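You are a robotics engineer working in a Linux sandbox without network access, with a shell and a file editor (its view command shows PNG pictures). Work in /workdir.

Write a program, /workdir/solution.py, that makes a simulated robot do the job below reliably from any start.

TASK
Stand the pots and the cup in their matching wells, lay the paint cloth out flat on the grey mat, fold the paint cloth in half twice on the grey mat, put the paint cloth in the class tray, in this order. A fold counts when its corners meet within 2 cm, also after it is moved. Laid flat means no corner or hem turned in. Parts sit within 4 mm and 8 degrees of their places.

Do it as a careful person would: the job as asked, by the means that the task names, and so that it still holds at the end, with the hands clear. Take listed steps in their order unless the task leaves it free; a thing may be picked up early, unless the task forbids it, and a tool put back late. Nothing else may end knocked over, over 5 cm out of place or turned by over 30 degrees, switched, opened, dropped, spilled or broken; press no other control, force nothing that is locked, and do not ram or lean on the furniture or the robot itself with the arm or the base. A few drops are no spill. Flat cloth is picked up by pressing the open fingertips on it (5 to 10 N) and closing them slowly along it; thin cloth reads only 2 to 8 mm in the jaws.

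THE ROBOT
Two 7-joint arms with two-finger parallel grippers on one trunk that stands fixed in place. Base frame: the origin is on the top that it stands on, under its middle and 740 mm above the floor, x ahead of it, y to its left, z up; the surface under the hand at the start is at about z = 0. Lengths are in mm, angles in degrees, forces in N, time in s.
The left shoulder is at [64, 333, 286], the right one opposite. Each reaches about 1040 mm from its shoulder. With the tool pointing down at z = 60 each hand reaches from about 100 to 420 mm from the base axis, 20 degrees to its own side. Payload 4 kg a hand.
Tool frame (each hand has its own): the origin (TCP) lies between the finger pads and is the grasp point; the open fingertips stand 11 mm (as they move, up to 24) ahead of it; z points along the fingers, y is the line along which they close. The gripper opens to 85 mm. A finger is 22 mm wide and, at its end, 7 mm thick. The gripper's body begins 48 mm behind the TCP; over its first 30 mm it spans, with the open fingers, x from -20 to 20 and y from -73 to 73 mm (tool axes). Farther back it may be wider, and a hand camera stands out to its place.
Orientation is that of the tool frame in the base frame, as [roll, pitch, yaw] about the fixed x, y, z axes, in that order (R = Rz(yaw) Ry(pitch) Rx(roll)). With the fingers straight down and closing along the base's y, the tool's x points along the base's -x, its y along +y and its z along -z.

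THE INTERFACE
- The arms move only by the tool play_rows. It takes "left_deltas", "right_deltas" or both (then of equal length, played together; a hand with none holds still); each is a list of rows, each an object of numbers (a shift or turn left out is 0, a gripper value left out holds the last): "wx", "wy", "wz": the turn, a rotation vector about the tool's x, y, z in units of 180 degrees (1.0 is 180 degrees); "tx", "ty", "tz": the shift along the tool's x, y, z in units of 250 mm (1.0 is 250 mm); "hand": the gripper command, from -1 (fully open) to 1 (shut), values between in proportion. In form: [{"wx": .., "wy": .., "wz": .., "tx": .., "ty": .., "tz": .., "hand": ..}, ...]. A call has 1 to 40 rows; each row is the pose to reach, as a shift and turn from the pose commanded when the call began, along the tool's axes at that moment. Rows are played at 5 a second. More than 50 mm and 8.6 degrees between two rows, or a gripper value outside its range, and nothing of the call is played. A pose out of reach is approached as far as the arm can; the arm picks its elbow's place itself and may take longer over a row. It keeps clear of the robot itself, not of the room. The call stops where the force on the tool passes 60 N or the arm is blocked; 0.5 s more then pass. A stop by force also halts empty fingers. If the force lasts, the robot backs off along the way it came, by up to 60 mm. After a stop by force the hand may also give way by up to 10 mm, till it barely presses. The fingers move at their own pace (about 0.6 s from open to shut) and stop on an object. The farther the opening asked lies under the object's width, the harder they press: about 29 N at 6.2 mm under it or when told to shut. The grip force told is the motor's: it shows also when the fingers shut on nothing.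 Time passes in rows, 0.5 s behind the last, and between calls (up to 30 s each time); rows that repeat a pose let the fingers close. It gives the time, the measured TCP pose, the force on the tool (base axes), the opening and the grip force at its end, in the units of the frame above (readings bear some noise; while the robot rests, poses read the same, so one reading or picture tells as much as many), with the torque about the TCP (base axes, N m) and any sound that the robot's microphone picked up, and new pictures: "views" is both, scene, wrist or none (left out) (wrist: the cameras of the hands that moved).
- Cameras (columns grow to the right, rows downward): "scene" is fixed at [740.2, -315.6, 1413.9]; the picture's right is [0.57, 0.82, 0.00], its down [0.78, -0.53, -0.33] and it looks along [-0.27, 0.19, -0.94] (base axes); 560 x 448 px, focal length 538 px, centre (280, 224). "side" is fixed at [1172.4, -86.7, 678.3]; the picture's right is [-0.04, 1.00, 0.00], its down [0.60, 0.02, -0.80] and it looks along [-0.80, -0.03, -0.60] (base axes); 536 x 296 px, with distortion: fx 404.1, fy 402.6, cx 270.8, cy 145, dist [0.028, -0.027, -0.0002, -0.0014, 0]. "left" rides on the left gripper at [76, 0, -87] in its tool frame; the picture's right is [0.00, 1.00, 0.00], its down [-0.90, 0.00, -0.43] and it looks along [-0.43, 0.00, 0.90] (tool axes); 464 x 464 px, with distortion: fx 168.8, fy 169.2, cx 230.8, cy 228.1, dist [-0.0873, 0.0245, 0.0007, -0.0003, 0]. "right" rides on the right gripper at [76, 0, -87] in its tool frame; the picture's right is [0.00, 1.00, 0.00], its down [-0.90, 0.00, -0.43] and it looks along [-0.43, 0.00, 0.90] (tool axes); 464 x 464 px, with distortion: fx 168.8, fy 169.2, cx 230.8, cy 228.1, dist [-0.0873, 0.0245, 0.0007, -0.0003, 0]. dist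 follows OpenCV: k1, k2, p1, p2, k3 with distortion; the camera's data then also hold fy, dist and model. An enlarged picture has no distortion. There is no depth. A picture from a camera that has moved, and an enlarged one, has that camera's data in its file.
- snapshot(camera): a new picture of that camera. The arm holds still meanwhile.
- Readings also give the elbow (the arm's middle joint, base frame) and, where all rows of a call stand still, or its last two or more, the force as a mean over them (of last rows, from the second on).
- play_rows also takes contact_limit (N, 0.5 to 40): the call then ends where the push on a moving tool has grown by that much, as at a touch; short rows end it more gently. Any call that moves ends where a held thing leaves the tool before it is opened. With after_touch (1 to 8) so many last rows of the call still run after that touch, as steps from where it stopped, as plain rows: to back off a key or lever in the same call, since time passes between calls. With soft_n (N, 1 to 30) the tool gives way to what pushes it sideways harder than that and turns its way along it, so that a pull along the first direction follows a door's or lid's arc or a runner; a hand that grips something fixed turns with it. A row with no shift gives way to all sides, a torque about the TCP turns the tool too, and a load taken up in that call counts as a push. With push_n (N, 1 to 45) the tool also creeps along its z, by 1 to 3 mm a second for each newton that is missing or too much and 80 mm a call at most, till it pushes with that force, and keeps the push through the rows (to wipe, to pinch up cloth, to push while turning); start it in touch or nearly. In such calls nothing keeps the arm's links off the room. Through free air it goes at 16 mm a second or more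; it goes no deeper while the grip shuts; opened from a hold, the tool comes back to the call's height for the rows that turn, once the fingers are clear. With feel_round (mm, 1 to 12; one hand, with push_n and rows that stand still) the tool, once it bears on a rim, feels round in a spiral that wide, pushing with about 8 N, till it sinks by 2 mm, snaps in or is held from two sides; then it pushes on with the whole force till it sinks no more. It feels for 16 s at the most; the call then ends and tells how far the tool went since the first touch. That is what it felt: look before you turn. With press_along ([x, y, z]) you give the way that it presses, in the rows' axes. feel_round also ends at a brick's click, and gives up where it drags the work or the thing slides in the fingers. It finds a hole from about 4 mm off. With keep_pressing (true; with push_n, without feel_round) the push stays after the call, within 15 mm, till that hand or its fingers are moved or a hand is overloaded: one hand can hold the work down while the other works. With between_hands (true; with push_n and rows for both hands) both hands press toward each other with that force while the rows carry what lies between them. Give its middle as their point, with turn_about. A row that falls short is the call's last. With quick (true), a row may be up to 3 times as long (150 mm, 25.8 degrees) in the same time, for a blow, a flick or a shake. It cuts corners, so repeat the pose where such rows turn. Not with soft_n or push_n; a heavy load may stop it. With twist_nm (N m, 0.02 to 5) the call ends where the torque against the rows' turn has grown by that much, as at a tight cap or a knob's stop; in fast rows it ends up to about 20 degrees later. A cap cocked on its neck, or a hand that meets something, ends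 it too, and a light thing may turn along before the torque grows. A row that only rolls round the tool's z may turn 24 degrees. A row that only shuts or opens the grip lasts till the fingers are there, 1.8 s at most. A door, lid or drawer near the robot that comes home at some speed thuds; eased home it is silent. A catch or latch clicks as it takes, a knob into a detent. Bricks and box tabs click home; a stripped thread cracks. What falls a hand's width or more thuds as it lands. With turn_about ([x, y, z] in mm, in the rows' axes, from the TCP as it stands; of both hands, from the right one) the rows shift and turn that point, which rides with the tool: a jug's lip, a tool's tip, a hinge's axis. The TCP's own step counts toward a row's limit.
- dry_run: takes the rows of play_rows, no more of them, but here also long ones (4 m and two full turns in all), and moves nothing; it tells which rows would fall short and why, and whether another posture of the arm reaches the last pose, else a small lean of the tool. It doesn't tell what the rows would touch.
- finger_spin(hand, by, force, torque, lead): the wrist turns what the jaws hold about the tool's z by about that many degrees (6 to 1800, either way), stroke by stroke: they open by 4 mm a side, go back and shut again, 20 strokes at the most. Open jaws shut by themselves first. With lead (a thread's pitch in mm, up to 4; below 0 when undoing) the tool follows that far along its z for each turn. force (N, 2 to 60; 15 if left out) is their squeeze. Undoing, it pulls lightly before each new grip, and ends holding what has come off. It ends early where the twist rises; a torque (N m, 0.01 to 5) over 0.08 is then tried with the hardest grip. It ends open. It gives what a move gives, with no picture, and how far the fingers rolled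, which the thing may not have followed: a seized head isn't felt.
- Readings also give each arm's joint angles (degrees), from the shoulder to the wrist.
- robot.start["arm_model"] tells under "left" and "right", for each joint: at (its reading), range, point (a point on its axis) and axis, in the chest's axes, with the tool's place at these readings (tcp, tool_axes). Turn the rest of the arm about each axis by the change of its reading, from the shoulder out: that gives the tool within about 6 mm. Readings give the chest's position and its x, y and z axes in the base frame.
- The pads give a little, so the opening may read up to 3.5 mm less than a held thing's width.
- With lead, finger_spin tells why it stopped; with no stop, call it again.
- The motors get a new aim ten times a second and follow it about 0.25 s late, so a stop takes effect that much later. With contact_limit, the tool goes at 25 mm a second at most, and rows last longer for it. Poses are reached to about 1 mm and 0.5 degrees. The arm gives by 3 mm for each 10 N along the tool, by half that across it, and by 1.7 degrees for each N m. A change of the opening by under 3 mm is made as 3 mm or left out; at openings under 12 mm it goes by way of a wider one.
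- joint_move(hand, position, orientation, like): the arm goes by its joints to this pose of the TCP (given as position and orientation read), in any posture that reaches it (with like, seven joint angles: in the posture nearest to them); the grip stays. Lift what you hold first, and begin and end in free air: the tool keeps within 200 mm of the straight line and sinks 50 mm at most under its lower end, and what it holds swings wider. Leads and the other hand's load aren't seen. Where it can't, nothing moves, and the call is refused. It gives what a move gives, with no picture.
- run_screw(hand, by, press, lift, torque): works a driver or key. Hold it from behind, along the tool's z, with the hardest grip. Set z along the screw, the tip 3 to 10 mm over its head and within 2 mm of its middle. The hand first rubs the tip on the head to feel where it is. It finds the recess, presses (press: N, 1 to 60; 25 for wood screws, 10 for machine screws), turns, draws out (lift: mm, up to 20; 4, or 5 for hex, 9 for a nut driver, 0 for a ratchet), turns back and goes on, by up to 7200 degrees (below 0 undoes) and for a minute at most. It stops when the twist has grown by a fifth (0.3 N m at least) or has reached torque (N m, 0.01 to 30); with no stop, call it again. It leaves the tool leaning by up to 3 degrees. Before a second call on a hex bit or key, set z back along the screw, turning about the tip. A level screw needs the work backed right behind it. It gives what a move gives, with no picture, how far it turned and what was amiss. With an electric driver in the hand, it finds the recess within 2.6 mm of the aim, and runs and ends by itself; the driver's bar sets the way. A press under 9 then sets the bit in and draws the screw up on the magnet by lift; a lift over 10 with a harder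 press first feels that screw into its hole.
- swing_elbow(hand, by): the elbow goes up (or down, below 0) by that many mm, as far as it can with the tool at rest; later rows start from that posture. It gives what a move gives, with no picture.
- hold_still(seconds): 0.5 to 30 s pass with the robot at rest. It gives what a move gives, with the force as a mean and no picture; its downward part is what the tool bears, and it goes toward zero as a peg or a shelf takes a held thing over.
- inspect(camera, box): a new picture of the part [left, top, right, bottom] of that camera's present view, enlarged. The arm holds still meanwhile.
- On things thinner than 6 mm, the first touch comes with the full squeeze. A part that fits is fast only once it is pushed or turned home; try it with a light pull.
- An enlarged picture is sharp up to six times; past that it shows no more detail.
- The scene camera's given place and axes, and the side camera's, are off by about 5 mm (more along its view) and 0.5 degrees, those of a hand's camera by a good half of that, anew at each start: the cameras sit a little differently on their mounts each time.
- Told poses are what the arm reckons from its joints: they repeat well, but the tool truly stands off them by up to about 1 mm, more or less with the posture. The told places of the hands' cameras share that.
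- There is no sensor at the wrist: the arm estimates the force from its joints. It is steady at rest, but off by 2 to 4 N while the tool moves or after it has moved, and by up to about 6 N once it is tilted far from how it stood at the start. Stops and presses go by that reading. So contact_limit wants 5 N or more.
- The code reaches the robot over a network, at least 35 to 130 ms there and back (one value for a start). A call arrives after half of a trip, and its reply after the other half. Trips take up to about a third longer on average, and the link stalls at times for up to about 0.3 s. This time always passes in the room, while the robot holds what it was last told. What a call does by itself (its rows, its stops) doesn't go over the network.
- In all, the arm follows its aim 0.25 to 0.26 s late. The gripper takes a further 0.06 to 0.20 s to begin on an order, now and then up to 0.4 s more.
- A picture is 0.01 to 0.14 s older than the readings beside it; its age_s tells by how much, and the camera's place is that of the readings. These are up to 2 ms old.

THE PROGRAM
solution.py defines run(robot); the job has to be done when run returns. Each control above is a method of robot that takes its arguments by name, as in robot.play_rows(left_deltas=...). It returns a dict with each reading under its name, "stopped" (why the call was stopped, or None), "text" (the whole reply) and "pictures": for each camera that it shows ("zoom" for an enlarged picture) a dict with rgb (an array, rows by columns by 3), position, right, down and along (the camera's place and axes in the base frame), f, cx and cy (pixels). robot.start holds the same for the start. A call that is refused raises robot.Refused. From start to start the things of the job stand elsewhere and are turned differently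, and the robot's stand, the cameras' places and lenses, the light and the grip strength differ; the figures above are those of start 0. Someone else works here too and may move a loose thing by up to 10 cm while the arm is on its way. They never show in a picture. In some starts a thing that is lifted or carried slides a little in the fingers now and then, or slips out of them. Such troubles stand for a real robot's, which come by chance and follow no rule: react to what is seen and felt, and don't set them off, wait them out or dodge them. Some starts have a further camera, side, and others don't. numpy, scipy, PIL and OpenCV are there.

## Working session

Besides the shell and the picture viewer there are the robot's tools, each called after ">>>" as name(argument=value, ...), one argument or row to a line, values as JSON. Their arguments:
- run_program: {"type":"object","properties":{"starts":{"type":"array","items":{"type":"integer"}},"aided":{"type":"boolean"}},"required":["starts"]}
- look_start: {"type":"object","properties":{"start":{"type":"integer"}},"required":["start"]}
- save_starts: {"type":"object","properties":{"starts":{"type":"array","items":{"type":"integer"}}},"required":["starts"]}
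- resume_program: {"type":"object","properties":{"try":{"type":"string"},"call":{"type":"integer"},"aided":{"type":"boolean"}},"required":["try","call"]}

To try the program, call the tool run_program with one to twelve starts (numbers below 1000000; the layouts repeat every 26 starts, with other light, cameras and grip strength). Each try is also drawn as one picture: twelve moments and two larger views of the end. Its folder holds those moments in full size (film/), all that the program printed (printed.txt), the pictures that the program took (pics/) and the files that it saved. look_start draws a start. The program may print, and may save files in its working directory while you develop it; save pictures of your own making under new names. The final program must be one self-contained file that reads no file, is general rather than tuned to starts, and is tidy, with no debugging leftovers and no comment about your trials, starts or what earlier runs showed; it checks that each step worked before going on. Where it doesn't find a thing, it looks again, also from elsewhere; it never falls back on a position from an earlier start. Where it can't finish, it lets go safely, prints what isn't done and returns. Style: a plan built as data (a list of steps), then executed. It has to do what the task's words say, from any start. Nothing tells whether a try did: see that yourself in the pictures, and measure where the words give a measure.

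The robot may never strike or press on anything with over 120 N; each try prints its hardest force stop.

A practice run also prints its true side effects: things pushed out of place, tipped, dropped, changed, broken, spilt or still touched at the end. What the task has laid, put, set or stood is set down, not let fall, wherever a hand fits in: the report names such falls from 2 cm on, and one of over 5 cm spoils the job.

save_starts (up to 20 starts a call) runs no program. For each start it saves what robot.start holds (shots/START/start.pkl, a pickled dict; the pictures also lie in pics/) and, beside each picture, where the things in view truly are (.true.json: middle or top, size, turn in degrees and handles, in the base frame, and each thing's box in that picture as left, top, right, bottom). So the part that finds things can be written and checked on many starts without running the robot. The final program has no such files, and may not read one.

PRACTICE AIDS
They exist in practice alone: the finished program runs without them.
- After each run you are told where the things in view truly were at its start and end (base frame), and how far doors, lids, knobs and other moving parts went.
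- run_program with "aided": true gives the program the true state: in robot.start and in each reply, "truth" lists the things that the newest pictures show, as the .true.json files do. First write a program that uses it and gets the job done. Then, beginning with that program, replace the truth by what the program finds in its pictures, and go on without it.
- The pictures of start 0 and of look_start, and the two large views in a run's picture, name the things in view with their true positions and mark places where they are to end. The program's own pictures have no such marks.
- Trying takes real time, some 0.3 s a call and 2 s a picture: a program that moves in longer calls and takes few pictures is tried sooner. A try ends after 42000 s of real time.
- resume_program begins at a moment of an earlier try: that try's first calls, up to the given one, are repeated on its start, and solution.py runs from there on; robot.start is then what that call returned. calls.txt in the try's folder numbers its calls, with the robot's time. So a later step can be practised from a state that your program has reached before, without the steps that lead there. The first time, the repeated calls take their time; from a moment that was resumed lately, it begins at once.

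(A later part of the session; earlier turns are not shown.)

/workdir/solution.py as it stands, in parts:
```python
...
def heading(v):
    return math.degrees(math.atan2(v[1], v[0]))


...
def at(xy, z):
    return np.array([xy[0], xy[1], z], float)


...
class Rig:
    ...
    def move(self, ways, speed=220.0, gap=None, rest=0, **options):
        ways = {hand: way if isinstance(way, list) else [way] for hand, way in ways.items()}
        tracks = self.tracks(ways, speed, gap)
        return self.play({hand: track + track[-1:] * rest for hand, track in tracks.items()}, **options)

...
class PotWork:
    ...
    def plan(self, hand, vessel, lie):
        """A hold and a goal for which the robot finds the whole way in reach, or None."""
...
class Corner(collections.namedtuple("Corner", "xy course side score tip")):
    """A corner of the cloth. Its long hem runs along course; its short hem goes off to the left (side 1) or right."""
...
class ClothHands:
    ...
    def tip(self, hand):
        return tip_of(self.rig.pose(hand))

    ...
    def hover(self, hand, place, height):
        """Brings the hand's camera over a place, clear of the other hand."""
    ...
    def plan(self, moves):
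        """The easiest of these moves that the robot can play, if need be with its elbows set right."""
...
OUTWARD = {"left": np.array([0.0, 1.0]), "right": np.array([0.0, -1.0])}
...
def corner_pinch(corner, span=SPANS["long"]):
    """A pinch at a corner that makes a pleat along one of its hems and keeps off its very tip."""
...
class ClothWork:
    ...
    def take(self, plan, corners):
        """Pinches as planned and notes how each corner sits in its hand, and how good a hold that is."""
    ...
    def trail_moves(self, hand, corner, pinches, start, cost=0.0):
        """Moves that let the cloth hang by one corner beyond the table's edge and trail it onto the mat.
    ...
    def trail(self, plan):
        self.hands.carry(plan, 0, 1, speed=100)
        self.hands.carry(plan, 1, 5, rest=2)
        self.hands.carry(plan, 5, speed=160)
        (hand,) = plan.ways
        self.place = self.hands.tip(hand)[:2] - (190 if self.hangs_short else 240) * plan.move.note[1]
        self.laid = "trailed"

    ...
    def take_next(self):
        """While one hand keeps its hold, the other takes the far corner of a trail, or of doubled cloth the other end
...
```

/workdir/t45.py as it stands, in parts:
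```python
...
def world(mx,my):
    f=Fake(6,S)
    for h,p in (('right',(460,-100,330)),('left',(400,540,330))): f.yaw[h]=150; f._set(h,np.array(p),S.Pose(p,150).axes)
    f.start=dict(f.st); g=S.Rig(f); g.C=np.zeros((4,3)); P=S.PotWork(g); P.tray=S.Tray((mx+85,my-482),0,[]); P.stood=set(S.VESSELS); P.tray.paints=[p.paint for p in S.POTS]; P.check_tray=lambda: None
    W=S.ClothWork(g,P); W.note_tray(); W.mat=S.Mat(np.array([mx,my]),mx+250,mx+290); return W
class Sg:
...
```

```bash
cd /workdir && cat t45.py; ls -la t45.py t55.py; ls; cat final.py | head -40; cat build.py 2>/dev/null | head -40
```

```text
import sys, os, itertools, numpy as np
sys.path.insert(0,'/workdir'); import solution as S; from fake import Fake
os.makedirs('/tmp/rp',exist_ok=True); os.chdir('/tmp/rp'); S.peek=lambda *a: None; S.Rig.gap=lambda s,h: 3.0
LOG=[]; S.log=lambda *a: LOG.append(a)
def world(mx,my):
    f=Fake(6,S)
    for h,p in (('right',(460,-100,330)),('left',(400,540,330))): f.yaw[h]=150; f._set(h,np.array(p),S.Pose(p,150).axes)
    f.start=dict(f.st); g=S.Rig(f); g.C=np.zeros((4,3)); P=S.PotWork(g); P.tray=S.Tray((mx+85,my-482),0,[]); P.stood=set(S.VESSELS); P.tray.paints=[p.paint for p in S.POTS]; P.check_tray=lambda: None
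    W=S.ClothWork(g,P); W.note_tray(); W.mat=S.Mat(np.array([mx,my]),mx+250,mx+290); return W
class Sg:
    def __init__(s,c,share=0.5): s.corners=c; s.share=share
    def tips(s): return []
    def hems(s): return []
def lastplan(): return [a for a in LOG if a[0]=='  plan'][-1]
if __name__=='__main__':
  for (mx,my),h0,side in itertools.product([(360,20),(360,220),(410,20),(410,220)],S.HANDS,(1,-1)):
    W=world(mx,my); H=W.hands
    try:
        c=S.Corner(np.array([400.,W.middle]),20,0,0.3,1.0); p=H.plan(list(W.trail_moves(h0,c,{h0:S.corner_pinch(c)},S.at(S.corner_pinch(c).xy,0)))); W.take(p,{h0:c}); W.trail(p)
        way=p.move.note[1]; far=H.tip(h0)[:2]-380*way
        def sight(hand,place,r,cs=None): H.hover(hand,place,60+1.55*r); return Sg(cur)
        W.sight=sight
        cur=[S.Corner(far,S.heading(way)-side*35,side,1.0,1.0)]; W.take_next(); k=W.keeper; K=H.tip(k)[:2]; out=f'{mx} {my} keeper {k} side {side} swept {W.swept[0]} K {K.round()} lean {W.rig.pose(k).lean.round()}'
        inward=-S.OUTWARD[k]; peak=K+inward*305+(-W.swept)*215
        cur=[S.Corner(peak,S.heading(K-peak),-side,1.0,1.0)]; W.take_next(); a=lastplan()
        print(out,'peak',peak.round(),W.laid,'cost',a[2],a[3],a[5],{h:round(W.rig.pose(h).yaw) for h in S.HANDS},flush=True)
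    except S.Mishap as e: print(mx,my,h0,side,'FAIL',e)
-rw-r--r-- 1 agent agent 1951 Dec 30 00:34 t45.py
-rw-r--r-- 1 agent agent 1478 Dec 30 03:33 t55.py
build.sh
cd.py
cl.sh
corners.py
dev.py
ed1.py
ed2.py
ed3.py
ex.sh
fake.py
final.py
final_050.py
final_051.py
hg.py
l.sh
lg.py
looks.py
mont.py
mt.py
pics
pin.py
runs
sh.sh
shots
sights.py
solution.py
src
src_035
src_044
src_046
src_047
src_048
src_049
src_050
src_051
st.py
st2.py
st3.py
st4.py
start0
sum.sh
t1.py
t10.py
t11.py
t12.py
t13.py
t14.py
t15.py
t16.py
t17.py
t18.py
t19.py
t2.py
t20.py
t21.py
t22.py
t23.py
t24.py
t25.py
t26.py
t27.py
t28.py
t29.py
t3.py
t30.py
t31.py
t32.py
t33.py
t34.py
t35.py
t36.py
t37.py
t38.py
t39.py
t4.py
t40.py
t41.py
t42.py
t43.py
t44.py
t45.py
t46.py
t47.py
t48.py
t49.py
t5.py
t50.py
t51.py
t52.py
t53.py
t54.py
t55.py
t56.py
t57.py
t58.py
t59.py
t6.py
t60.py
t61.py
t62.py
t63.py
t7.py
t8.py
t9.py
tile.py
tray_pics.json
v
xr.sh
import ast, collections, re, sys
HEAD = '''"""Stands the paint pots and the cup in their wells, lays the paint cloth flat on the grey mat, folds it twice and
puts it in the class tray.

The job is the list of steps in make_plan. Places are in the base frame, in mm; angles are in degrees."""

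'''
PARTS = [('a_motion', 'Poses and motion'), ('b_camera', 'Pictures'), ('c_rigid', 'Seeing the tray, the pots and the cup'),
         ('d_pots', 'Handling the pots and the cup'), ('f_sight', 'Seeing the cloth and the mat'),
         ('g_hands', 'Handling cloth'), ('g_work', 'Working the cloth'), ('h_plan', 'The plan')]
out = []
for name, title in PARTS:
    text = ''.join(l for l in open(f'src/{name}.py') if not l.rstrip().endswith('#D')).strip('\n')
    mark = f'# ---- {title} ' + '-' * (112 - len(title)) + '\n\n'
    if name == 'a_motion':
        text = text.replace('\nHANDS = ', '\n\n' + mark + 'HANDS = ', 1)
    else:
        text = mark + text
    out.append(text)
text = HEAD + '\n\n\n'.join(out) + '\n'
open(sys.argv[1] if len(sys.argv) > 1 else 'solution.py', 'w').write(text)
tree = ast.parse(text)
words = collections.Counter(re.findall(r'[A-Za-z_]\w*', text))
defs = set()
for n in ast.walk(tree):
    if isinstance(n, (ast.FunctionDef, ast.ClassDef)): defs.add(n.name)
    if isinstance(n, ast.Name) and isinstance(n.ctx, ast.Store): defs.add(n.id)
    if isinstance(n, ast.Attribute) and isinstance(n.ctx, ast.Store): defs.add(n.attr)
    if isinstance(n, ast.arg): defs.add(n.arg)
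loads = {n.id for n in ast.walk(tree) if isinstance(n, ast.Name) and isinstance(n.ctx, ast.Load)} | {n.attr for n in ast.walk(tree) if isinstance(n, ast.Attribute) and isinstance(n.ctx, ast.Load)}
print('never read:', sorted(defs - loads))
import builtins
imports = {(a.asname or a.name) for n in ast.walk(tree) if isinstance(n, (ast.Import, ast.ImportFrom)) for a in n.names}
excs = {n.name for n in ast.walk(tree) if isinstance(n, ast.ExceptHandler)}
print('undefined:', sorted({n.id for n in ast.walk(tree) if isinstance(n, ast.Name) and isinstance(n.ctx, ast.Load)} - defs - imports - excs - set(dir(builtins))))
print('unused imports:', imports - loads)
for f in ast.walk(tree):
    if isinstance(f, ast.FunctionDef):
        st = {n.id for n in ast.walk(f) if isinstance(n, ast.Name) and isinstance(n.ctx, ast.Store)} | {a.arg for a in f.args.args}
        ld = {n.id for n in ast.walk(f) if isinstance(n, ast.Name) and isinstance(n.ctx, ast.Load)}
```

```bash
mkdir -p /tmp/old && cd /tmp/old && cp /workdir/final_050.py solution.py && sed "s#sys.path.insert(0,'/workdir')#sys.path[:0]=['/tmp/old','/workdir']#" /workdir/t45.py > t45o.py && python3 t45o.py 2>&1 | tail -8; cd /workdir; cat > t64.py <<'E'
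from t45 import *
import traceback
mx,my,h0,side=360,20,'left',1
W=world(mx,my); H=W.hands
try:
    c=S.Corner(np.array([400.,W.middle]),20,0,0.3,1.0); p=H.plan(list(W.trail_moves(h0,c,{h0:S.corner_pinch(c)},S.at(S.corner_pinch(c).xy,0)))); W.take(p,{h0:c}); W.trail(p)
    way=p.move.note[1]; far=H.tip(h0)[:2]-380*way
    def sight(hand,place,r,cs=None): H.hover(hand,place,60+1.55*r); return Sg(cur)
    W.sight=sight
    cur=[S.Corner(far,S.heading(way)-side*35,side,1.0,1.0)]; W.take_next(); k=W.keeper; K=H.tip(k)[:2]
    inward=-S.OUTWARD[k]; peak=K+inward*305+(-W.swept)*215
    cur=[S.Corner(peak,S.heading(K-peak),-side,1.0,1.0)]; W.take_next()
except S.Mishap: traceback.print_exc()
E
python3 t64.py
```

```text
Traceback (most recent call last):
  File "/tmp/old/t45o.py", line 25, in <module>
    cur=[S.Corner(peak,S.heading(K-peak),-side,1.0,1.0)]; W.take_next(); a=lastplan()
                                                                           ~~~~~~~~^^
  File "/tmp/old/t45o.py", line 14, in lastplan
    def lastplan(): return [a for a in LOG if a[0]=='  plan'][-1]
                           ~~~~~~~~~~~~~~~~~~~~~~~~~~~~~~~~~~^^^^
IndexError: list index out of rangeTraceback (most recent call last):
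  File "/workdir/t64.py", line 10, in <module>
    cur=[S.Corner(far,S.heading(way)-side*35,side,1.0,1.0)]; W.take_next(); k=W.keeper; K=H.tip(k)[:2]
                                                             ~~~~~~~~~~~^^
  File "/workdir/solution.py", line 2003, in take_next
    return self.spread(moves)
           ~~~~~~~~~~~^^^^^^^
  File "/workdir/solution.py", line 1944, in spread
    raise NoWay("the hands found no way to lay the cloth down")
solution.NoWay: the hands found no way to lay the cloth down
```

```bash
cd /tmp/old && sed -i "s#^def lastplan.*#def lastplan(): return [0]*6#" t45o.py && sed "s#\['/tmp/old','/workdir'\]#['/workdir']#" t45o.py > /tmp/t45n.py && (python3 t45o.py > old.txt 2>&1; cd /tmp; python3 t45n.py > /tmp/old/new.txt 2>&1); cd /tmp/old; diff old.txt new.txt && echo same; cut -c1-110 new.txt
```

```text
same
360 20 left 1 FAIL the hands found no way to lay the cloth down
360 20 keeper right side -1 swept 1.0 K [ 505. -216.] lean [ 0. -0.] peak [290.  89.] over the edge cost 0 0 0
360 20 keeper left side 1 swept 1.0 K [505. 216.] lean [-0.  0.] peak [290. -89.] over the edge cost 0 0 0 {'l
360 20 keeper left side -1 swept -1.0 K [355. 216.] lean [ 0. -0.] peak [570. -89.] over the edge cost 0 0 0 {
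360 220 keeper right side 1 swept -1.0 K [355. -41.] lean [0. 0.] peak [570. 264.] over the edge cost 0 0 0 {'
360 220 keeper right side -1 swept 1.0 K [505. -41.] lean [-0. -0.] peak [290. 264.] over the edge cost 0 0 0 
360 220 keeper left side 1 swept 1.0 K [505. 391.] lean [ 0. -0.] peak [290.  86.] over the edge cost 0 0 0 {'
360 220 keeper left side -1 swept -1.0 K [355. 391.] lean [-0.  0.] peak [570.  86.] over the edge cost 0 0 0 
410 20 keeper right side 1 swept -1.0 K [ 405. -216.] lean [-0. -0.] peak [620.  89.] over the edge cost 0 0 0
410 20 keeper right side -1 swept 1.0 K [ 555. -216.] lean [0. 0.] peak [340.  89.] over the edge cost 0 0 0 {
410 20 keeper left side 1 swept 1.0 K [555. 216.] lean [-0.  0.] peak [340. -89.] over the edge cost 0 0 0 {'l
410 20 keeper left side -1 swept -1.0 K [405. 216.] lean [-0.  0.] peak [620. -89.] over the edge cost 0 0 0 {
410 220 keeper right side 1 swept -1.0 K [405. -41.] lean [-0. -0.] peak [620. 264.] over the edge cost 0 0 0 
410 220 keeper right side -1 swept 1.0 K [555. -41.] lean [0. 0.] peak [340. 264.] over the edge cost 0 0 0 {'
410 220 keeper left side 1 swept 1.0 K [555. 391.] lean [ 0. -0.] peak [340.  86.] over the edge cost 0 0 0 {'
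410 220 keeper left side -1 swept -1.0 K [405. 391.] lean [-0. -0.] peak [620.  86.] over the edge cost 0 0 0 
```

>>> run_program(
  starts=[313,315,317,319,321,323,325,327,329,331,333,335],
  aided=false,
)

```text
start 313: the program ran to its end; ended at 430 s after 164 calls; force stops 0; side effects: none; picture: runs/051_start313/film.png
truly, at the start (base frame, mm): white class paint pot middle [107.0, -225.0, 22.0], turned -111.0 degrees; yellow class paint pot middle [238.0, -199.0, 22.0], turned -129.0 degrees; red class paint pot middle [68.0, -90.0, 22.0], turned 123.0 degrees; blue class paint pot middle [411.0, -154.0, 22.0], turned -61.0 degrees; black class paint pot middle [322.0, -134.0, 22.0], turned -113.0 degrees; green rinsing cup middle [565.0, -134.0, 30.0], turned -89.0 degrees; paint cloth middle [245.0, -337.0, 22.0], its own corners [[265.0, -333.0, 1.0], [189.0, -408.0, 1.0], [326.0, -391.0, 1.0], [267.0, -185.0, 5.0]], 27% lying open; grey mat top [410.0, 170.0, 0.0], turned -90.0 degrees; class tray top [522.0, -312.0, 6.0], turned -90.0 degrees; class tray middle [495.0, -312.0, 10.0], turned -90.0 degrees
truly, at the end (base frame, mm): white class paint pot middle [403.0, -211.0, 28.0], turned -102.0 degrees; yellow class paint pot middle [402.0, -249.0, 28.0], turned -119.0 degrees; red class paint pot middle [402.0, -288.0, 28.0], turned 102.0 degrees; blue class paint pot middle [403.0, -326.0, 28.0], turned -61.0 degrees; black class paint pot middle [402.0, -364.0, 28.0], turned -113.0 degrees; green rinsing cup middle [404.0, -405.0, 36.0], turned -90.0 degrees; paint cloth middle [520.0, -312.0, 9.0], its own corners [[456.0, -222.0, 7.0], [458.0, -216.0, 11.0], [457.0, -215.0, 9.0], [462.0, -215.0, 8.0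]], 26% lying open; grey mat top [410.0, 170.0, 0.0], turned -90.0 degrees; class tray top [522.0, -312.0, 6.0], turned -90.0 degrees; teal t-shirt middle [275.0, 563.0, 31.0], its own corners (two of the hem, then the upper outer ends) [[197.0, 556.0, 1.0], [269.0, 566.0, 1.0], [325.0, 462.0, 1.0], [221.0, 638.0, 1.0]], the middle of its top edge [359.0, 539.0, 5.0], 20% lying open; folded teal t-shirt middle [531.0, 555.0, 31.0], turned -89.0 degrees; folded teal t-shirt middle [530.0, 547.0, 10.0], turned -91.0 degrees; class tray middle [495.0, -312.0, 10.0], turned -90.0 degrees
  21.1 s  Done: find the tray and its wells
  64.6 s  Done: stand the cup in its well
  86.3 s  Done: stand the black pot in its well
 103.3 s  Done: stand the blue pot in its well
 124.1 s  Done: stand the red pot in its well
 140.7 s  Done: stand the yellow pot in its well
 161.7 s  Done: stand the white pot in its well
 165.5 s  Done: find the grey mat
 297.1 s  Done: lay the cloth flat on the mat
 332.6 s  Done: fold the cloth once
 383.4 s  The cloth's four corners lie within 10 mm
 383.4 s  Done: fold the cloth a second time
 419.0 s  The cloth's four corners lie within 9 mm
 419.0 s  Done: put the cloth in the tray
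 424.7 s  Done: see that the pots and the cup still stand in their wells

start 315: the program ran to its end; ended at 730 s after 268 calls; force stops 0; side effects: none; picture: runs/051_start315/film.png
truly, at the start (base frame, mm): white class paint pot middle [342.0, -130.0, 22.0], turned -105.0 degrees; yellow class paint pot middle [73.0, -154.0, 22.0], turned -101.0 degrees; red class paint pot middle [458.0, -115.0, 22.0], turned -161.0 degrees; blue class paint pot middle [124.0, -137.0, 22.0], turned 76.0 degrees; black class paint pot middle [286.0, -152.0, 22.0], turned -176.0 degrees; green rinsing cup middle [217.0, -177.0, 30.0], turned 157.0 degrees; paint cloth middle [261.0, -328.0, 20.0], its own corners [[278.0, -332.0, 2.0], [193.0, -413.0, 1.0], [354.0, -360.0, 1.0], [282.0, -171.0, 1.0]], 29% lying open; grey mat top [410.0, 170.0, 0.0], turned -90.0 degrees; class tray top [522.0, -312.0, 6.0], turned -90.0 degrees; class tray middle [495.0, -312.0, 10.0], turned -90.0 degrees
truly, at the end (base frame, mm): white class paint pot middle [404.0, -218.0, 28.0], turned -104.0 degrees; yellow class paint pot middle [404.0, -255.0, 28.0], turned -90.0 degrees; red class paint pot middle [404.0, -294.0, 28.0], turned -161.0 degrees; blue class paint pot middle [405.0, -332.0, 28.0], turned 117.0 degrees; black class paint pot middle [405.0, -370.0, 28.0], turned -153.0 degrees; green rinsing cup middle [407.0, -412.0, 36.0], turned 177.0 degrees; paint cloth middle [524.0, -316.0, 10.0], its own corners [[461.0, -224.0, 9.0], [470.0, -216.0, 8.0], [466.0, -215.0, 17.0], [464.0, -224.0, 7.0]], 27% lying open; grey mat top [410.0, 170.0, 0.0], turned -90.0 degrees; class tray top [523.0, -316.0, 6.0], turned -89.0 degrees; teal t-shirt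 middle [275.0, 563.0, 31.0], its own corners (two of the hem, then the upper outer ends) [[197.0, 556.0, 1.0], [269.0, 566.0, 1.0], [325.0, 462.0, 1.0], [221.0, 638.0, 1.0]], the middle of its top edge [359.0, 539.0, 5.0], 20% lying open; folded teal t-shirt middle [531.0, 555.0, 31.0], turned -89.0 degrees; folded teal t-shirt middle [530.0, 547.0, 10.0], turned -91.0 degrees; class tray middle [496.0, -316.0, 10.0], turned -89.0 degrees
  20.9 s  Done: find the tray and its wells
  46.8 s  Done: stand the cup in its well
  65.9 s  Done: stand the black pot in its well
  88.2 s  Done: stand the blue pot in its well
 105.8 s  Done: stand the red pot in its well
 126.7 s  Done: stand the yellow pot in its well
 143.6 s  Done: stand the white pot in its well
 147.5 s  Done: find the grey mat
 259.8 s  Setback: the hands found no way to take the cloth
 294.4 s  Setback: the cloth left the right hand
 329.5 s  Setback: the cloth left the right hand
 599.4 s  Done: lay the cloth flat on the mat
 628.5 s  Done: fold the cloth once
 684.3 s  The cloth's four corners lie within 15 mm
 684.3 s  Done: fold the cloth a second time
 722.0 s  The cloth's four corners lie within 15 mm
 722.0 s  Done: put the cloth in the tray
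 726.9 s  Done: see that the pots and the cup still stand in their wells

start 317: the program ran to its end; ended at 396 s after 155 calls; force stops 0; side effects: none; picture: runs/051_start317/film.png
truly, at the start (base frame, mm): white class paint pot middle [204.0, -192.0, 22.0], turned 88.0 degrees; yellow class paint pot middle [373.0, -123.0, 22.0], turned 57.0 degrees; red class paint pot middle [487.0, -133.0, 22.0], turned -114.0 degrees; blue class paint pot middle [69.0, -111.0, 22.0], turned 149.0 degrees; black class paint pot middle [287.0, -138.0, 22.0], turned -106.0 degrees; green rinsing cup middle [651.0, -127.0, 30.0], turned -101.0 degrees; paint cloth middle [243.0, -375.0, 22.0], its own corners [[257.0, -384.0, 1.0], [166.0, -437.0, 1.0], [329.0, -409.0, 1.0], [273.0, -213.0, 2.0]], 29% lying open; grey mat top [410.0, 170.0, 0.0], turned -90.0 degrees; class tray top [522.0, -312.0, 6.0], turned -90.0 degrees; class tray middle [495.0, -312.0, 10.0], turned -90.0 degrees
truly, at the end (base frame, mm): white class paint pot middle [404.0, -212.0, 28.0], turned 108.0 degrees; yellow class paint pot middle [404.0, -250.0, 28.0], turned 57.0 degrees; red class paint pot middle [404.0, -288.0, 28.0], turned -117.0 degrees; blue class paint pot middle [404.0, -327.0, 28.0], turned 169.0 degrees; black class paint pot middle [404.0, -365.0, 28.0], turned -105.0 degrees; green rinsing cup middle [406.0, -406.0, 36.0], turned -101.0 degrees; paint cloth middle [521.0, -319.0, 9.0], its own corners [[456.0, -229.0, 7.0], [461.0, -224.0, 13.0], [462.0, -223.0, 11.0], [463.0, -224.0, 7.0]], 26% lying open; grey mat top [410.0, 170.0, 0.0], turned -90.0 degrees; class tray top [522.0, -312.0, 6.0], turned -90.0 degrees; teal t-shirt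 middle [274.0, 563.0, 31.0], its own corners (two of the hem, then the upper outer ends) [[197.0, 556.0, 1.0], [269.0, 566.0, 1.0], [325.0, 462.0, 1.0], [220.0, 638.0, 1.0]], the middle of its top edge [359.0, 539.0, 5.0], 20% lying open; folded teal t-shirt middle [531.0, 555.0, 31.0], turned -89.0 degrees; folded teal t-shirt middle [530.0, 547.0, 10.0], turned -91.0 degrees; class tray middle [495.0, -312.0, 10.0], turned -90.0 degrees
  21.1 s  Done: find the tray and its wells
  40.2 s  Done: stand the cup in its well
  57.0 s  Done: stand the black pot in its well
  77.0 s  Done: stand the blue pot in its well
  95.9 s  Done: stand the red pot in its well
 114.0 s  Done: stand the yellow pot in its well
 130.2 s  Done: stand the white pot in its well
 133.9 s  Done: find the grey mat
 266.3 s  Done: lay the cloth flat on the mat
 299.7 s  Done: fold the cloth once
 349.5 s  The cloth's four corners lie within 13 mm
 349.5 s  Done: fold the cloth a second time
 385.4 s  The cloth's four corners lie within 11 mm
 385.4 s  Done: put the cloth in the tray
 390.9 s  Done: see that the pots and the cup still stand in their wells

start 319: the program ran to its end; ended at 411 s after 161 calls; force stops 0; side effects: none; picture: runs/051_start319/film.png
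truly, at the start (base frame, mm): white class paint pot middle [185.0, -190.0, 22.0], turned -121.0 degrees; yellow class paint pot middle [117.0, -45.0, 22.0], turned -12.0 degrees; red class paint pot middle [605.0, -163.0, 22.0], turned -13.0 degrees; blue class paint pot middle [-2.0, -114.0, 22.0], turned 59.0 degrees; black class paint pot middle [246.0, -204.0, 22.0], turned -113.0 degrees; green rinsing cup middle [500.0, -189.0, 30.0], turned -98.0 degrees; paint cloth middle [263.0, -396.0, 22.0], its own corners [[289.0, -406.0, 1.0], [178.0, -483.0, 3.0], [347.0, -448.0, 1.0], [275.0, -240.0, 1.0]], 30% lying open; grey mat top [410.0, 120.0, 0.0], turned -90.0 degrees; class tray top [522.0, -362.0, 6.0], turned -90.0 degrees; class tray middle [495.0, -362.0, 10.0], turned -90.0 degrees
truly, at the end (base frame, mm): white class paint pot middle [406.0, -261.0, 28.0], turned -121.0 degrees; yellow class paint pot middle [406.0, -298.0, 28.0], turned -44.0 degrees; red class paint pot middle [406.0, -337.0, 28.0], turned -12.0 degrees; blue class paint pot middle [406.0, -375.0, 28.0], turned -82.0 degrees; black class paint pot middle [406.0, -414.0, 28.0], turned -73.0 degrees; green rinsing cup middle [408.0, -454.0, 36.0], turned -96.0 degrees; paint cloth middle [524.0, -358.0, 9.0], its own corners [[462.0, -268.0, 7.0], [460.0, -262.0, 14.0], [460.0, -262.0, 12.0], [468.0, -264.0, 8.0]], 27% lying open; grey mat top [410.0, 120.0, 0.0], turned -90.0 degrees; class tray top [524.0, -361.0, 6.0], turned -90.0 degrees; teal t-shirt middle [274.0, 513.0, 31.0], its own corners (two of the hem, then the upper outer ends) [[197.0, 506.0, 1.0], [269.0, 516.0, 1.0], [325.0, 412.0, 1.0], [220.0, 588.0, 1.0]], the middle of its top edge [359.0, 489.0,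 5.0], 20% lying open; folded teal t-shirt middle [531.0, 505.0, 31.0], turned -89.0 degrees; class tray middle [497.0, -361.0, 10.0], turned -90.0 degrees; folded teal t-shirt middle [530.0, 497.0, 10.0], turned -91.0 degrees
  20.9 s  Done: find the tray and its wells
  41.0 s  Done: stand the cup in its well
  60.8 s  Done: stand the black pot in its well
  84.7 s  Done: stand the blue pot in its well
 102.9 s  Done: stand the red pot in its well
 126.6 s  Done: stand the yellow pot in its well
 144.3 s  Done: stand the white pot in its well
 156.6 s  Done: find the grey mat
 281.8 s  Done: lay the cloth flat on the mat
 316.1 s  Done: fold the cloth once
 366.7 s  The cloth's four corners lie within 11 mm
 366.7 s  Done: fold the cloth a second time
 402.8 s  The cloth's four corners lie within 11 mm
 402.8 s  Done: put the cloth in the tray
 408.5 s  Done: see that the pots and the cup still stand in their wells

start 321: the program ran to its end; ended at 446 s after 167 calls; force stops 0; side effects: none; picture: runs/051_start321/film.png
truly, at the start (base frame, mm): white class paint pot middle [310.0, -127.0, 22.0], turned -57.0 degrees; yellow class paint pot middle [156.0, -267.0, 22.0], turned -111.0 degrees; red class paint pot middle [145.0, 9.0, 22.0], turned -158.0 degrees; blue class paint pot middle [82.0, -86.0, 22.0], turned -102.0 degrees; black class paint pot middle [247.0, -118.0, 22.0], turned -139.0 degrees; green rinsing cup middle [426.0, -130.0, 30.0], turned -177.0 degrees; paint cloth middle [253.0, -362.0, 23.0], its own corners [[279.0, -360.0, 1.0], [190.0, -430.0, 1.0], [327.0, -426.0, 13.0], [289.0, -217.0, 1.0]], 27% lying open; grey mat top [410.0, 170.0, 0.0], turned -90.0 degrees; class tray top [522.0, -312.0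, 6.0], turned -90.0 degrees; class tray middle [495.0, -312.0, 10.0], turned -90.0 degrees
truly, at the end (base frame, mm): white class paint pot middle [404.0, -213.0, 28.0], turned -57.0 degrees; yellow class paint pot middle [403.0, -251.0, 28.0], turned -82.0 degrees; red class paint pot middle [403.0, -290.0, 28.0], turned -127.0 degrees; blue class paint pot middle [403.0, -327.0, 28.0], turned -82.0 degrees; black class paint pot middle [404.0, -365.0, 28.0], turned -88.0 degrees; green rinsing cup middle [406.0, -407.0, 36.0], turned -176.0 degrees; paint cloth middle [523.0, -310.0, 9.0], its own corners [[468.0, -210.0, 8.0], [464.0, -210.0, 9.0], [464.0, -210.0, 14.0], [466.0, -218.0, 7.0]], 26% lying open; grey mat top [410.0, 170.0, 0.0], turned -90.0 degrees; class tray top [522.0, -312.0, 6.0], turned -90.0 degrees; teal t-shirt middle [275.0, 563.0, 31.0], its own corners (two of the hem, then the upper outer ends) [[197.0, 556.0, 1.0], [269.0, 566.0, 1.0], [325.0, 462.0, 1.0], [221.0, 638.0, 1.0]], the middle of its top edge [359.0, 539.0, 5.0], 20% lying open; folded teal t-shirt middle [531.0, 555.0, 31.0], turned -89.0 degrees; folded teal t-shirt middle [530.0, 547.0, 10.0], turned -91.0 degrees; class tray middle [495.0, -313.0, 10.0], turned -90.0 degrees
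  21.6 s  Done: find the tray and its wells
  39.4 s  Done: stand the cup in its well
  62.1 s  Done: stand the black pot in its well
  84.1 s  Done: stand the blue pot in its well
 105.8 s  Done: stand the red pot in its well
 124.1 s  Done: stand the yellow pot in its well
 141.8 s  Done: stand the white pot in its well
 145.9 s  Done: find the grey mat
 322.4 s  Done: lay the cloth flat on the mat
 355.5 s  Done: fold the cloth once
 399.6 s  The cloth's four corners lie within 12 mm
 399.6 s  Done: fold the cloth a second time
 434.8 s  The cloth's four corners lie within 12 mm
 434.8 s  Done: put the cloth in the tray
 440.7 s  Done: see that the pots and the cup still stand in their wells

start 323: the program ran to its end; ended at 623 s after 238 calls; force stops 0; side effects: none; picture: runs/051_start323/film.png
truly, at the start (base frame, mm): white class paint pot middle [115.0, -137.0, 22.0], turned -19.0 degrees; yellow class paint pot middle [14.0, -86.0, 22.0], turned -24.0 degrees; red class paint pot middle [420.0, -83.0, 22.0], turned 83.0 degrees; blue class paint pot middle [90.0, 0.0, 22.0], turned -8.0 degrees; black class paint pot middle [180.0, -76.0, 22.0], turned -1.0 degrees; green rinsing cup middle [533.0, -60.0, 30.0], turned -131.0 degrees; paint cloth middle [219.0, -315.0, 21.0], its own corners [[231.0, -313.0, 1.0], [136.0, -396.0, 5.0], [316.0, -341.0, 1.0], [229.0, -156.0, 1.0]], 27% lying open; grey mat top [360.0, 220.0, 0.0], turned -90.0 degrees; class tray top [472.0, -262.0, 6.0], turned -90.0 degrees; class tray middle [445.0, -262.0, 10.0], turned -90.0 degrees
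truly, at the end (base frame, mm): white class paint pot middle [353.0, -162.0, 28.0], turned 10.0 degrees; yellow class paint pot middle [352.0, -200.0, 28.0], turned -45.0 degrees; red class paint pot middle [353.0, -238.0, 28.0], turned 82.0 degrees; blue class paint pot middle [352.0, -275.0, 28.0], turned 81.0 degrees; black class paint pot middle [353.0, -314.0, 28.0], turned 0.0 degrees; green rinsing cup middle [355.0, -356.0, 36.0], turned -131.0 degrees; paint cloth middle [474.0, -261.0, 9.0], its own corners [[416.0, -163.0, 11.0], [416.0, -168.0, 7.0], [415.0, -162.0, 8.0], [417.0, -162.0, 10.0]], 26% lying open; grey mat top [360.0, 220.0, 0.0], turned -90.0 degrees; class tray top [472.0, -262.0, 6.0], turned -90.0 degrees; folded teal t-shirt middle [481.0, 605.0, 31.0], turned -89.0 degrees; folded teal t-shirt middle [480.0, 597.0, 10.0], turned -91.0 degrees; teal t-shirt middle [225.0, 613.0, 31.0], its own corners (two of the hem, then the upper outer ends) [[147.0, 606.0, 1.0], [219.0, 616.0, 1.0], [275.0, 512.0, 1.0], [171.0, 688.0, 1.0]], the middle of its top edge [309.0, 589.0, 5.0], 20% lying open; class tray middle [445.0, -262.0, 10.0], turned -90.0 degrees
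  20.6 s  Done: find the tray and its wells
  37.3 s  Done: stand the cup in its well
  56.0 s  Done: stand the black pot in its well
  76.7 s  Done: stand the blue pot in its well
  95.5 s  Done: stand the red pot in its well
 116.3 s  Done: stand the yellow pot in its well
 139.7 s  Done: stand the white pot in its well
 143.5 s  Done: find the grey mat
 275.2 s  Done: lay the cloth flat on the mat
 307.4 s  Done: fold the cloth once
 331.4 s  Setback: the cloth left the left hand
 346.7 s  Failed: fold the cloth a second time
 505.7 s  Done: lay the cloth flat on the mat
 537.9 s  Done: fold the cloth once
 578.9 s  The cloth's four corners lie within 10 mm
 578.9 s  Done: fold the cloth a second time
 613.4 s  The cloth's four corners lie within 12 mm
 613.4 s  Done: put the cloth in the tray
 619.8 s  Done: see that the pots and the cup still stand in their wells

start 325: the program ran to its end; ended at 408 s after 158 calls; force stops 0; side effects: none; picture: runs/051_start325/film.png
truly, at the start (base frame, mm): white class paint pot middle [305.0, -159.0, 22.0], turned -113.0 degrees; yellow class paint pot middle [204.0, -222.0, 22.0], turned -140.0 degrees; red class paint pot middle [371.0, -145.0, 22.0], turned -104.0 degrees; blue class paint pot middle [84.0, 64.0, 22.0], turned -81.0 degrees; black class paint pot middle [90.0, -58.0, 22.0], turned -130.0 degrees; green rinsing cup middle [543.0, -123.0, 30.0], turned 70.0 degrees; paint cloth middle [273.0, -345.0, 19.0], its own corners [[287.0, -344.0, 1.0], [193.0, -434.0, 4.0], [363.0, -382.0, 1.0], [282.0, -192.0, 1.0]], 28% lying open; grey mat top [410.0, 170.0, 0.0], turned -90.0 degrees; class tray top [522.0, -312.0, 6.0], turned -90.0 degrees; class tray middle [495.0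, -312.0, 10.0], turned -90.0 degrees
truly, at the end (base frame, mm): white class paint pot middle [408.0, -212.0, 28.0], turned -114.0 degrees; yellow class paint pot middle [408.0, -251.0, 28.0], turned -111.0 degrees; red class paint pot middle [408.0, -289.0, 28.0], turned -95.0 degrees; blue class paint pot middle [408.0, -326.0, 28.0], turned -71.0 degrees; black class paint pot middle [408.0, -363.0, 28.0], turned -160.0 degrees; green rinsing cup middle [410.0, -406.0, 36.0], turned 70.0 degrees; paint cloth middle [526.0, -311.0, 9.0], its own corners [[464.0, -223.0, 7.0], [464.0, -214.0, 10.0], [464.0, -214.0, 9.0], [469.0, -215.0, 7.0]], 26% lying open; grey mat top [410.0, 170.0, 0.0], turned -90.0 degrees; class tray top [526.0, -312.0, 6.0], turned -90.0 degrees; teal t-shirt middle [275.0, 563.0, 31.0], its own corners (two of the hem, then the upper outer ends) [[197.0, 556.0, 1.0], [269.0, 566.0, 1.0], [325.0, 462.0, 1.0], [221.0, 638.0, 1.0]], the middle of its top edge [359.0, 539.0, 5.0], 20% lying open; folded teal t-shirt middle [531.0, 555.0, 31.0], turned -89.0 degrees; folded teal t-shirt middle [530.0, 547.0, 10.0], turned -91.0 degrees; class tray middle [499.0, -312.0, 10.0], turned -90.0 degrees
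  20.9 s  Done: find the tray and its wells
  40.4 s  Done: stand the cup in its well
  64.6 s  Done: stand the black pot in its well
  89.5 s  Done: stand the blue pot in its well
 108.0 s  Done: stand the red pot in its well
 126.2 s  Done: stand the yellow pot in its well
 144.6 s  Done: stand the white pot in its well
 148.4 s  Done: find the grey mat
 283.0 s  Done: lay the cloth flat on the mat
 321.5 s  Done: fold the cloth once
 364.1 s  The cloth's four corners lie within 11 mm
 364.1 s  Done: fold the cloth a second time
 397.6 s  The cloth's four corners lie within 8 mm
 397.6 s  Done: put the cloth in the tray
 403.2 s  Done: see that the pots and the cup still stand in their wells

start 327: the program ran to its end; ended at 551 s after 216 calls; force stops 0; side effects: none; picture: runs/051_start327/film.png
truly, at the start (base frame, mm): white class paint pot middle [195.0, -310.0, 22.0], turned -137.0 degrees; yellow class paint pot middle [62.0, -104.0, 22.0], turned -33.0 degrees; red class paint pot middle [135.0, -85.0, 22.0], turned 97.0 degrees; blue class paint pot middle [244.0, -156.0, 22.0], turned -112.0 degrees; black class paint pot middle [561.0, -119.0, 22.0], turned -37.0 degrees; green rinsing cup middle [378.0, -139.0, 30.0], turned -85.0 degrees; paint cloth middle [262.0, -329.0, 19.0], its own corners [[285.0, -328.0, 1.0], [197.0, -439.0, 3.0], [343.0, -396.0, 1.0], [261.0, -169.0, 1.0]], 29% lying open; grey mat top [410.0, 170.0, 0.0], turned -90.0 degrees; class tray top [522.0, -312.0, 6.0], turned -90.0 degrees; class tray middle [495.0, -312.0, 10.0], turned -90.0 degrees
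truly, at the end (base frame, mm): white class paint pot middle [401.0, -208.0, 28.0], turned 172.0 degrees; yellow class paint pot middle [400.0, -246.0, 28.0], turned -29.0 degrees; red class paint pot middle [400.0, -284.0, 28.0], turned 96.0 degrees; blue class paint pot middle [400.0, -322.0, 28.0], turned -114.0 degrees; black class paint pot middle [400.0, -361.0, 28.0], turned -39.0 degrees; green rinsing cup middle [401.0, -402.0, 36.0], turned -87.0 degrees; paint cloth middle [521.0, -306.0, 10.0], its own corners [[459.0, -214.0, 9.0], [465.0, -205.0, 9.0], [463.0, -204.0, 11.0], [464.0, -214.0, 7.0]], 26% lying open; grey mat top [410.0, 170.0, 0.0], turned -90.0 degrees; class tray top [520.0, -309.0, 6.0], turned -91.0 degrees; teal t-shirt middle [274.0, 563.0, 31.0], its own corners (two of the hem, then the upper outer ends) [[197.0, 556.0, 1.0], [269.0, 566.0, 1.0], [325.0, 462.0, 1.0], [220.0, 638.0, 1.0]], the middle of its top edge [359.0, 539.0, 5.0], 20% lying open; folded teal t-shirt middle [531.0, 555.0, 31.0], turned -89.0 degrees; folded teal t-shirt middle [530.0, 547.0, 10.0], turned -91.0 degrees; class tray middle [493.0, -309.0, 10.0], turned -91.0 degrees
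  21.1 s  Done: find the tray and its wells
  38.5 s  Done: stand the cup in its well
  56.4 s  Done: stand the black pot in its well
  74.8 s  Done: stand the blue pot in its well
  93.6 s  Done: stand the red pot in its well
 205.2 s  Done: stand the yellow pot in its well
 225.0 s  Done: stand the white pot in its well
 230.5 s  Done: find the grey mat
 424.8 s  Done: lay the cloth flat on the mat
 462.9 s  Done: fold the cloth once
 506.2 s  The cloth's four corners lie within 15 mm
 506.2 s  Done: fold the cloth a second time
 540.3 s  The cloth's four corners lie within 12 mm
 540.3 s  Done: put the cloth in the tray
 546.0 s  Done: see that the pots and the cup still stand in their wells

start 329: the program ran to its end; ended at 382 s after 149 calls; force stops 0; side effects: none; picture: runs/051_start329/film.png
truly, at the start (base frame, mm): white class paint pot middle [257.0, 75.0, 22.0], turned -154.0 degrees; yellow class paint pot middle [232.0, -147.0, 22.0], turned 147.0 degrees; red class paint pot middle [448.0, -111.0, 22.0], turned -85.0 degrees; blue class paint pot middle [364.0, -141.0, 22.0], turned 141.0 degrees; black class paint pot middle [136.0, -195.0, 22.0], turned 6.0 degrees; green rinsing cup middle [534.0, -134.0, 30.0], turned -123.0 degrees; paint cloth middle [274.0, -324.0, 20.0], its own corners [[289.0, -325.0, 1.0], [191.0, -411.0, 3.0], [359.0, -381.0, 1.0], [281.0, -161.0, 1.0]], 31% lying open; grey mat top [410.0, 170.0, 0.0], turned -90.0 degrees; class tray top [522.0, -312.0, 6.0], turned -90.0 degrees; class tray middle [495.0, -312.0, 10.0], turned -90.0 degrees
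truly, at the end (base frame, mm): white class paint pot middle [402.0, -213.0, 28.0], turned -153.0 degrees; yellow class paint pot middle [402.0, -251.0, 28.0], turned 147.0 degrees; red class paint pot middle [402.0, -289.0, 28.0], turned -85.0 degrees; blue class paint pot middle [402.0, -327.0, 28.0], turned 141.0 degrees; black class paint pot middle [403.0, -365.0, 28.0], turned 6.0 degrees; green rinsing cup middle [405.0, -407.0, 36.0], turned -123.0 degrees; paint cloth middle [520.0, -311.0, 9.0], its own corners [[459.0, -222.0, 7.0], [457.0, -213.0, 11.0], [460.0, -213.0, 10.0], [464.0, -213.0, 7.0]], 26% lying open; grey mat top [410.0, 170.0, 0.0], turned -90.0 degrees; class tray top [522.0, -312.0, 6.0], turned -90.0 degrees; teal t-shirt middle [275.0, 563.0, 31.0], its own corners (two of the hem, then the upper outer ends) [[197.0, 556.0, 1.0], [269.0, 566.0, 1.0], [325.0, 462.0, 1.0], [221.0, 638.0, 1.0]], the middle of its top edge [359.0, 539.0, 5.0], 20% lying open; folded teal t-shirt middle [531.0, 555.0, 31.0], turned -89.0 degrees; folded teal t-shirt middle [530.0, 547.0, 10.0], turned -91.0 degrees; class tray middle [495.0, -312.0, 10.0], turned -90.0 degrees
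  20.7 s  Done: find the tray and its wells
  37.0 s  Done: stand the cup in its well
  57.2 s  Done: stand the black pot in its well
  73.7 s  Done: stand the blue pot in its well
  89.2 s  Done: stand the red pot in its well
 106.6 s  Done: stand the yellow pot in its well
 126.7 s  Done: stand the white pot in its well
 130.4 s  Done: find the grey mat
 259.8 s  Done: lay the cloth flat on the mat
 291.9 s  Done: fold the cloth once
 337.2 s  The cloth's four corners lie within 13 mm
 337.2 s  Done: fold the cloth a second time
 371.0 s  The cloth's four corners lie within 11 mm
 371.0 s  Done: put the cloth in the tray
 376.5 s  Done: see that the pots and the cup still stand in their wells

start 331: the program ran to its end; ended at 415 s after 156 calls; force stops 0; side effects: none; picture: runs/051_start331/film.png
truly, at the start (base frame, mm): white class paint pot middle [280.0, -138.0, 22.0], turned 28.0 degrees; yellow class paint pot middle [57.0, -222.0, 22.0], turned -150.0 degrees; red class paint pot middle [207.0, -137.0, 22.0], turned 24.0 degrees; blue class paint pot middle [171.0, -209.0, 22.0], turned 180.0 degrees; black class paint pot middle [118.0, -144.0, 22.0], turned -113.0 degrees; green rinsing cup middle [423.0, -142.0, 30.0], turned -164.0 degrees; paint cloth middle [195.0, -394.0, 22.0], its own corners [[220.0, -406.0, 1.0], [117.0, -490.0, -2.0], [285.0, -447.0, 1.0], [233.0, -244.0, 1.0]], 27% lying open; grey mat top [360.0, 170.0, 0.0], turned -90.0 degrees; class tray top [472.0, -312.0, 6.0], turned -90.0 degrees; class tray middle [445.0, -312.0, 10.0], turned -90.0 degrees
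truly, at the end (base frame, mm): white class paint pot middle [349.0, -212.0, 28.0], turned 28.0 degrees; yellow class paint pot middle [349.0, -251.0, 28.0], turned -133.0 degrees; red class paint pot middle [351.0, -288.0, 28.0], turned 44.0 degrees; blue class paint pot middle [350.0, -326.0, 28.0], turned -171.0 degrees; black class paint pot middle [350.0, -364.0, 28.0], turned -113.0 degrees; green rinsing cup middle [352.0, -406.0, 36.0], turned -165.0 degrees; paint cloth middle [467.0, -308.0, 9.0], its own corners [[401.0, -219.0, 7.0], [407.0, -212.0, 11.0], [407.0, -209.0, 10.0], [403.0, -218.0, 8.0]], 25% lying open; grey mat top [360.0, 170.0, 0.0], turned -90.0 degrees; class tray top [469.0, -312.0, 6.0], turned -90.0 degrees; folded teal t-shirt middle [481.0, 555.0, 31.0], turned -89.0 degrees; folded teal t-shirt middle [480.0, 547.0, 10.0], turned -91.0 degrees; teal t-shirt middle [225.0, 563.0, 31.0], its own corners (two of the hem, then the upper outer ends) [[147.0, 556.0, 1.0], [219.0, 566.0, 1.0], [275.0, 462.0, 1.0], [171.0, 638.0, 1.0]], the middle of its top edge [309.0, 539.0, 5.0], 20% lying open; class tray middle [442.0, -312.0, 10.0], turned -90.0 degrees
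  20.3 s  Done: find the tray and its wells
  37.3 s  Done: stand the cup in its well
  57.8 s  Done: stand the black pot in its well
  77.6 s  Done: stand the blue pot in its well
 101.3 s  Done: stand the red pot in its well
 121.9 s  Done: stand the yellow pot in its well
 137.9 s  Done: stand the white pot in its well
 141.8 s  Done: find the grey mat
 284.8 s  Done: lay the cloth flat on the mat
 318.6 s  Done: fold the cloth once
 373.2 s  The cloth's four corners lie within 14 mm
 373.2 s  Done: fold the cloth a second time
 407.8 s  The cloth's four corners lie within 15 mm
 407.8 s  Done: put the cloth in the tray
 412.1 s  Done: see that the pots and the cup still stand in their wells

start 333: the program ran to its end; ended at 602 s after 238 calls; force stops 0; side effects: none; picture: runs/051_start333/film.png
truly, at the start (base frame, mm): white class paint pot middle [408.0, -101.0, 22.0], turned 156.0 degrees; yellow class paint pot middle [279.0, -139.0, 22.0], turned -175.0 degrees; red class paint pot middle [215.0, -132.0, 22.0], turned -16.0 degrees; blue class paint pot middle [98.0, 71.0, 22.0], turned 92.0 degrees; black class paint pot middle [63.0, -127.0, 22.0], turned -95.0 degrees; green rinsing cup middle [530.0, -70.0, 30.0], turned 68.0 degrees; paint cloth middle [255.0, -342.0, 21.0], its own corners [[277.0, -334.0, 1.0], [199.0, -407.0, 2.0], [338.0, -402.0, 1.0], [274.0, -196.0, 1.0]], 29% lying open; grey mat top [410.0, 220.0, 0.0], turned -90.0 degrees; class tray top [522.0, -262.0, 6.0], turned -90.0 degrees; class tray middle [495.0, -262.0, 10.0], turned -90.0 degrees
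truly, at the end (base frame, mm): white class paint pot middle [405.0, -163.0, 28.0], turned 155.0 degrees; yellow class paint pot middle [405.0, -201.0, 28.0], turned -177.0 degrees; red class paint pot middle [405.0, -240.0, 28.0], turned 34.0 degrees; blue class paint pot middle [405.0, -277.0, 28.0], turned 92.0 degrees; black class paint pot middle [405.0, -316.0, 28.0], turned -65.0 degrees; green rinsing cup middle [407.0, -357.0, 36.0], turned 67.0 degrees; paint cloth middle [523.0, -261.0, 9.0], its own corners [[459.0, -166.0, 12.0], [466.0, -161.0, 12.0], [464.0, -161.0, 14.0], [460.0, -170.0, 9.0]], 26% lying open; grey mat top [410.0, 220.0, 0.0], turned -90.0 degrees; class tray top [523.0, -263.0, 6.0], turned -90.0 degrees; teal t-shirt middle [274.0, 613.0, 31.0], its own corners (two of the hem, then the upper outer ends) [[197.0, 606.0, 1.0], [269.0, 616.0, 1.0], [325.0, 512.0, 1.0], [220.0, 688.0, 1.0]], the middle of its top edge [359.0, 589.0, 5.0], 20% lying open; folded teal t-shirt middle [531.0, 605.0, 31.0], turned -89.0 degrees; folded teal t-shirt middle [530.0, 597.0, 10.0], turned -91.0 degrees; class tray middle [496.0, -263.0, 10.0], turned -90.0 degrees
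  20.4 s  Done: find the tray and its wells
  37.8 s  Done: stand the cup in its well
  58.2 s  Done: stand the black pot in its well
  80.5 s  Done: stand the blue pot in its well
  97.2 s  Done: stand the red pot in its well
 115.7 s  Done: stand the yellow pot in its well
 135.3 s  Done: stand the white pot in its well
 139.1 s  Done: find the grey mat
 198.1 s  Setback: the cloth left the right hand
 478.0 s  Done: lay the cloth flat on the mat
 507.1 s  Done: fold the cloth once
 557.9 s  The cloth's four corners lie within 13 mm
 557.9 s  Done: fold the cloth a second time
 591.8 s  The cloth's four corners lie within 13 mm
 591.8 s  Done: put the cloth in the tray
 597.3 s  Done: see that the pots and the cup still stand in their wells

start 335: the program ran to its end; ended at 381 s after 148 calls; force stops 0; side effects: none; picture: runs/051_start335/film.png
truly, at the start (base frame, mm): white class paint pot middle [380.0, -257.0, 22.0], turned 97.0 degrees; yellow class paint pot middle [177.0, -342.0, 22.0], turned -142.0 degrees; red class paint pot middle [468.0, -256.0, 22.0], turned -100.0 degrees; blue class paint pot middle [56.0, -142.0, 22.0], turned 165.0 degrees; black class paint pot middle [236.0, -287.0, 22.0], turned 20.0 degrees; green rinsing cup middle [609.0, -220.0, 30.0], turned 96.0 degrees; paint cloth middle [268.0, -467.0, 24.0], its own corners [[279.0, -467.0, 1.0], [181.0, -535.0, 4.0], [360.0, -507.0, 1.0], [314.0, -317.0, 1.0]], 27% lying open; grey mat top [410.0, 70.0, 0.0], turned -90.0 degrees; class tray top [522.0, -412.0, 6.0], turned -90.0 degrees; class tray middle [495.0, -412.0, 10.0], turned -90.0 degrees
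truly, at the end (base frame, mm): white class paint pot middle [402.0, -313.0, 28.0], turned 96.0 degrees; yellow class paint pot middle [402.0, -349.0, 28.0], turned -77.0 degrees; red class paint pot middle [402.0, -387.0, 28.0], turned -99.0 degrees; blue class paint pot middle [403.0, -425.0, 28.0], turned -165.0 degrees; black class paint pot middle [402.0, -463.0, 28.0], turned 69.0 degrees; green rinsing cup middle [404.0, -506.0, 36.0], turned 95.0 degrees; paint cloth middle [525.0, -409.0, 9.0], its own corners [[465.0, -309.0, 12.0], [467.0, -315.0, 7.0], [467.0, -310.0, 8.0], [465.0, -309.0, 10.0]], 26% lying open; grey mat top [410.0, 70.0, 0.0], turned -90.0 degrees; class tray top [522.0, -412.0, 6.0], turned -90.0 degrees; class tray middle [495.0, -412.0, 10.0], turned -90.0 degrees; teal t-shirt middle [274.0, 463.0, 31.0], its own corners (two of the hem, then the upper outer ends) [[197.0, 456.0, 1.0], [269.0, 466.0, 1.0], [325.0, 362.0, 1.0], [220.0, 538.0, 1.0]], the middle of its top edge [359.0, 439.0, 5.0], 20% lying open; folded teal t-shirt middle [531.0, 455.0, 31.0], turned -89.0 degrees; folded teal t-shirt middle [530.0, 447.0, 10.0], turned -91.0 degrees
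  21.0 s  Done: find the tray and its wells
  37.9 s  Done: stand the cup in its well
  55.9 s  Done: stand the black pot in its well
  77.7 s  Done: stand the blue pot in its well
  92.6 s  Done: stand the red pot in its well
 112.8 s  Done: stand the yellow pot in its well
 128.9 s  Done: stand the white pot in its well
 132.7 s  Done: find the grey mat
 256.2 s  Done: lay the cloth flat on the mat
 289.8 s  Done: fold the cloth once
 336.9 s  The cloth's four corners lie within 10 mm
 336.9 s  Done: fold the cloth a second time
 372.5 s  The cloth's four corners lie within 9 mm
 372.5 s  Done: put the cloth in the tray
 378.0 s  Done: see that the pots and the cup still stand in their wells
```

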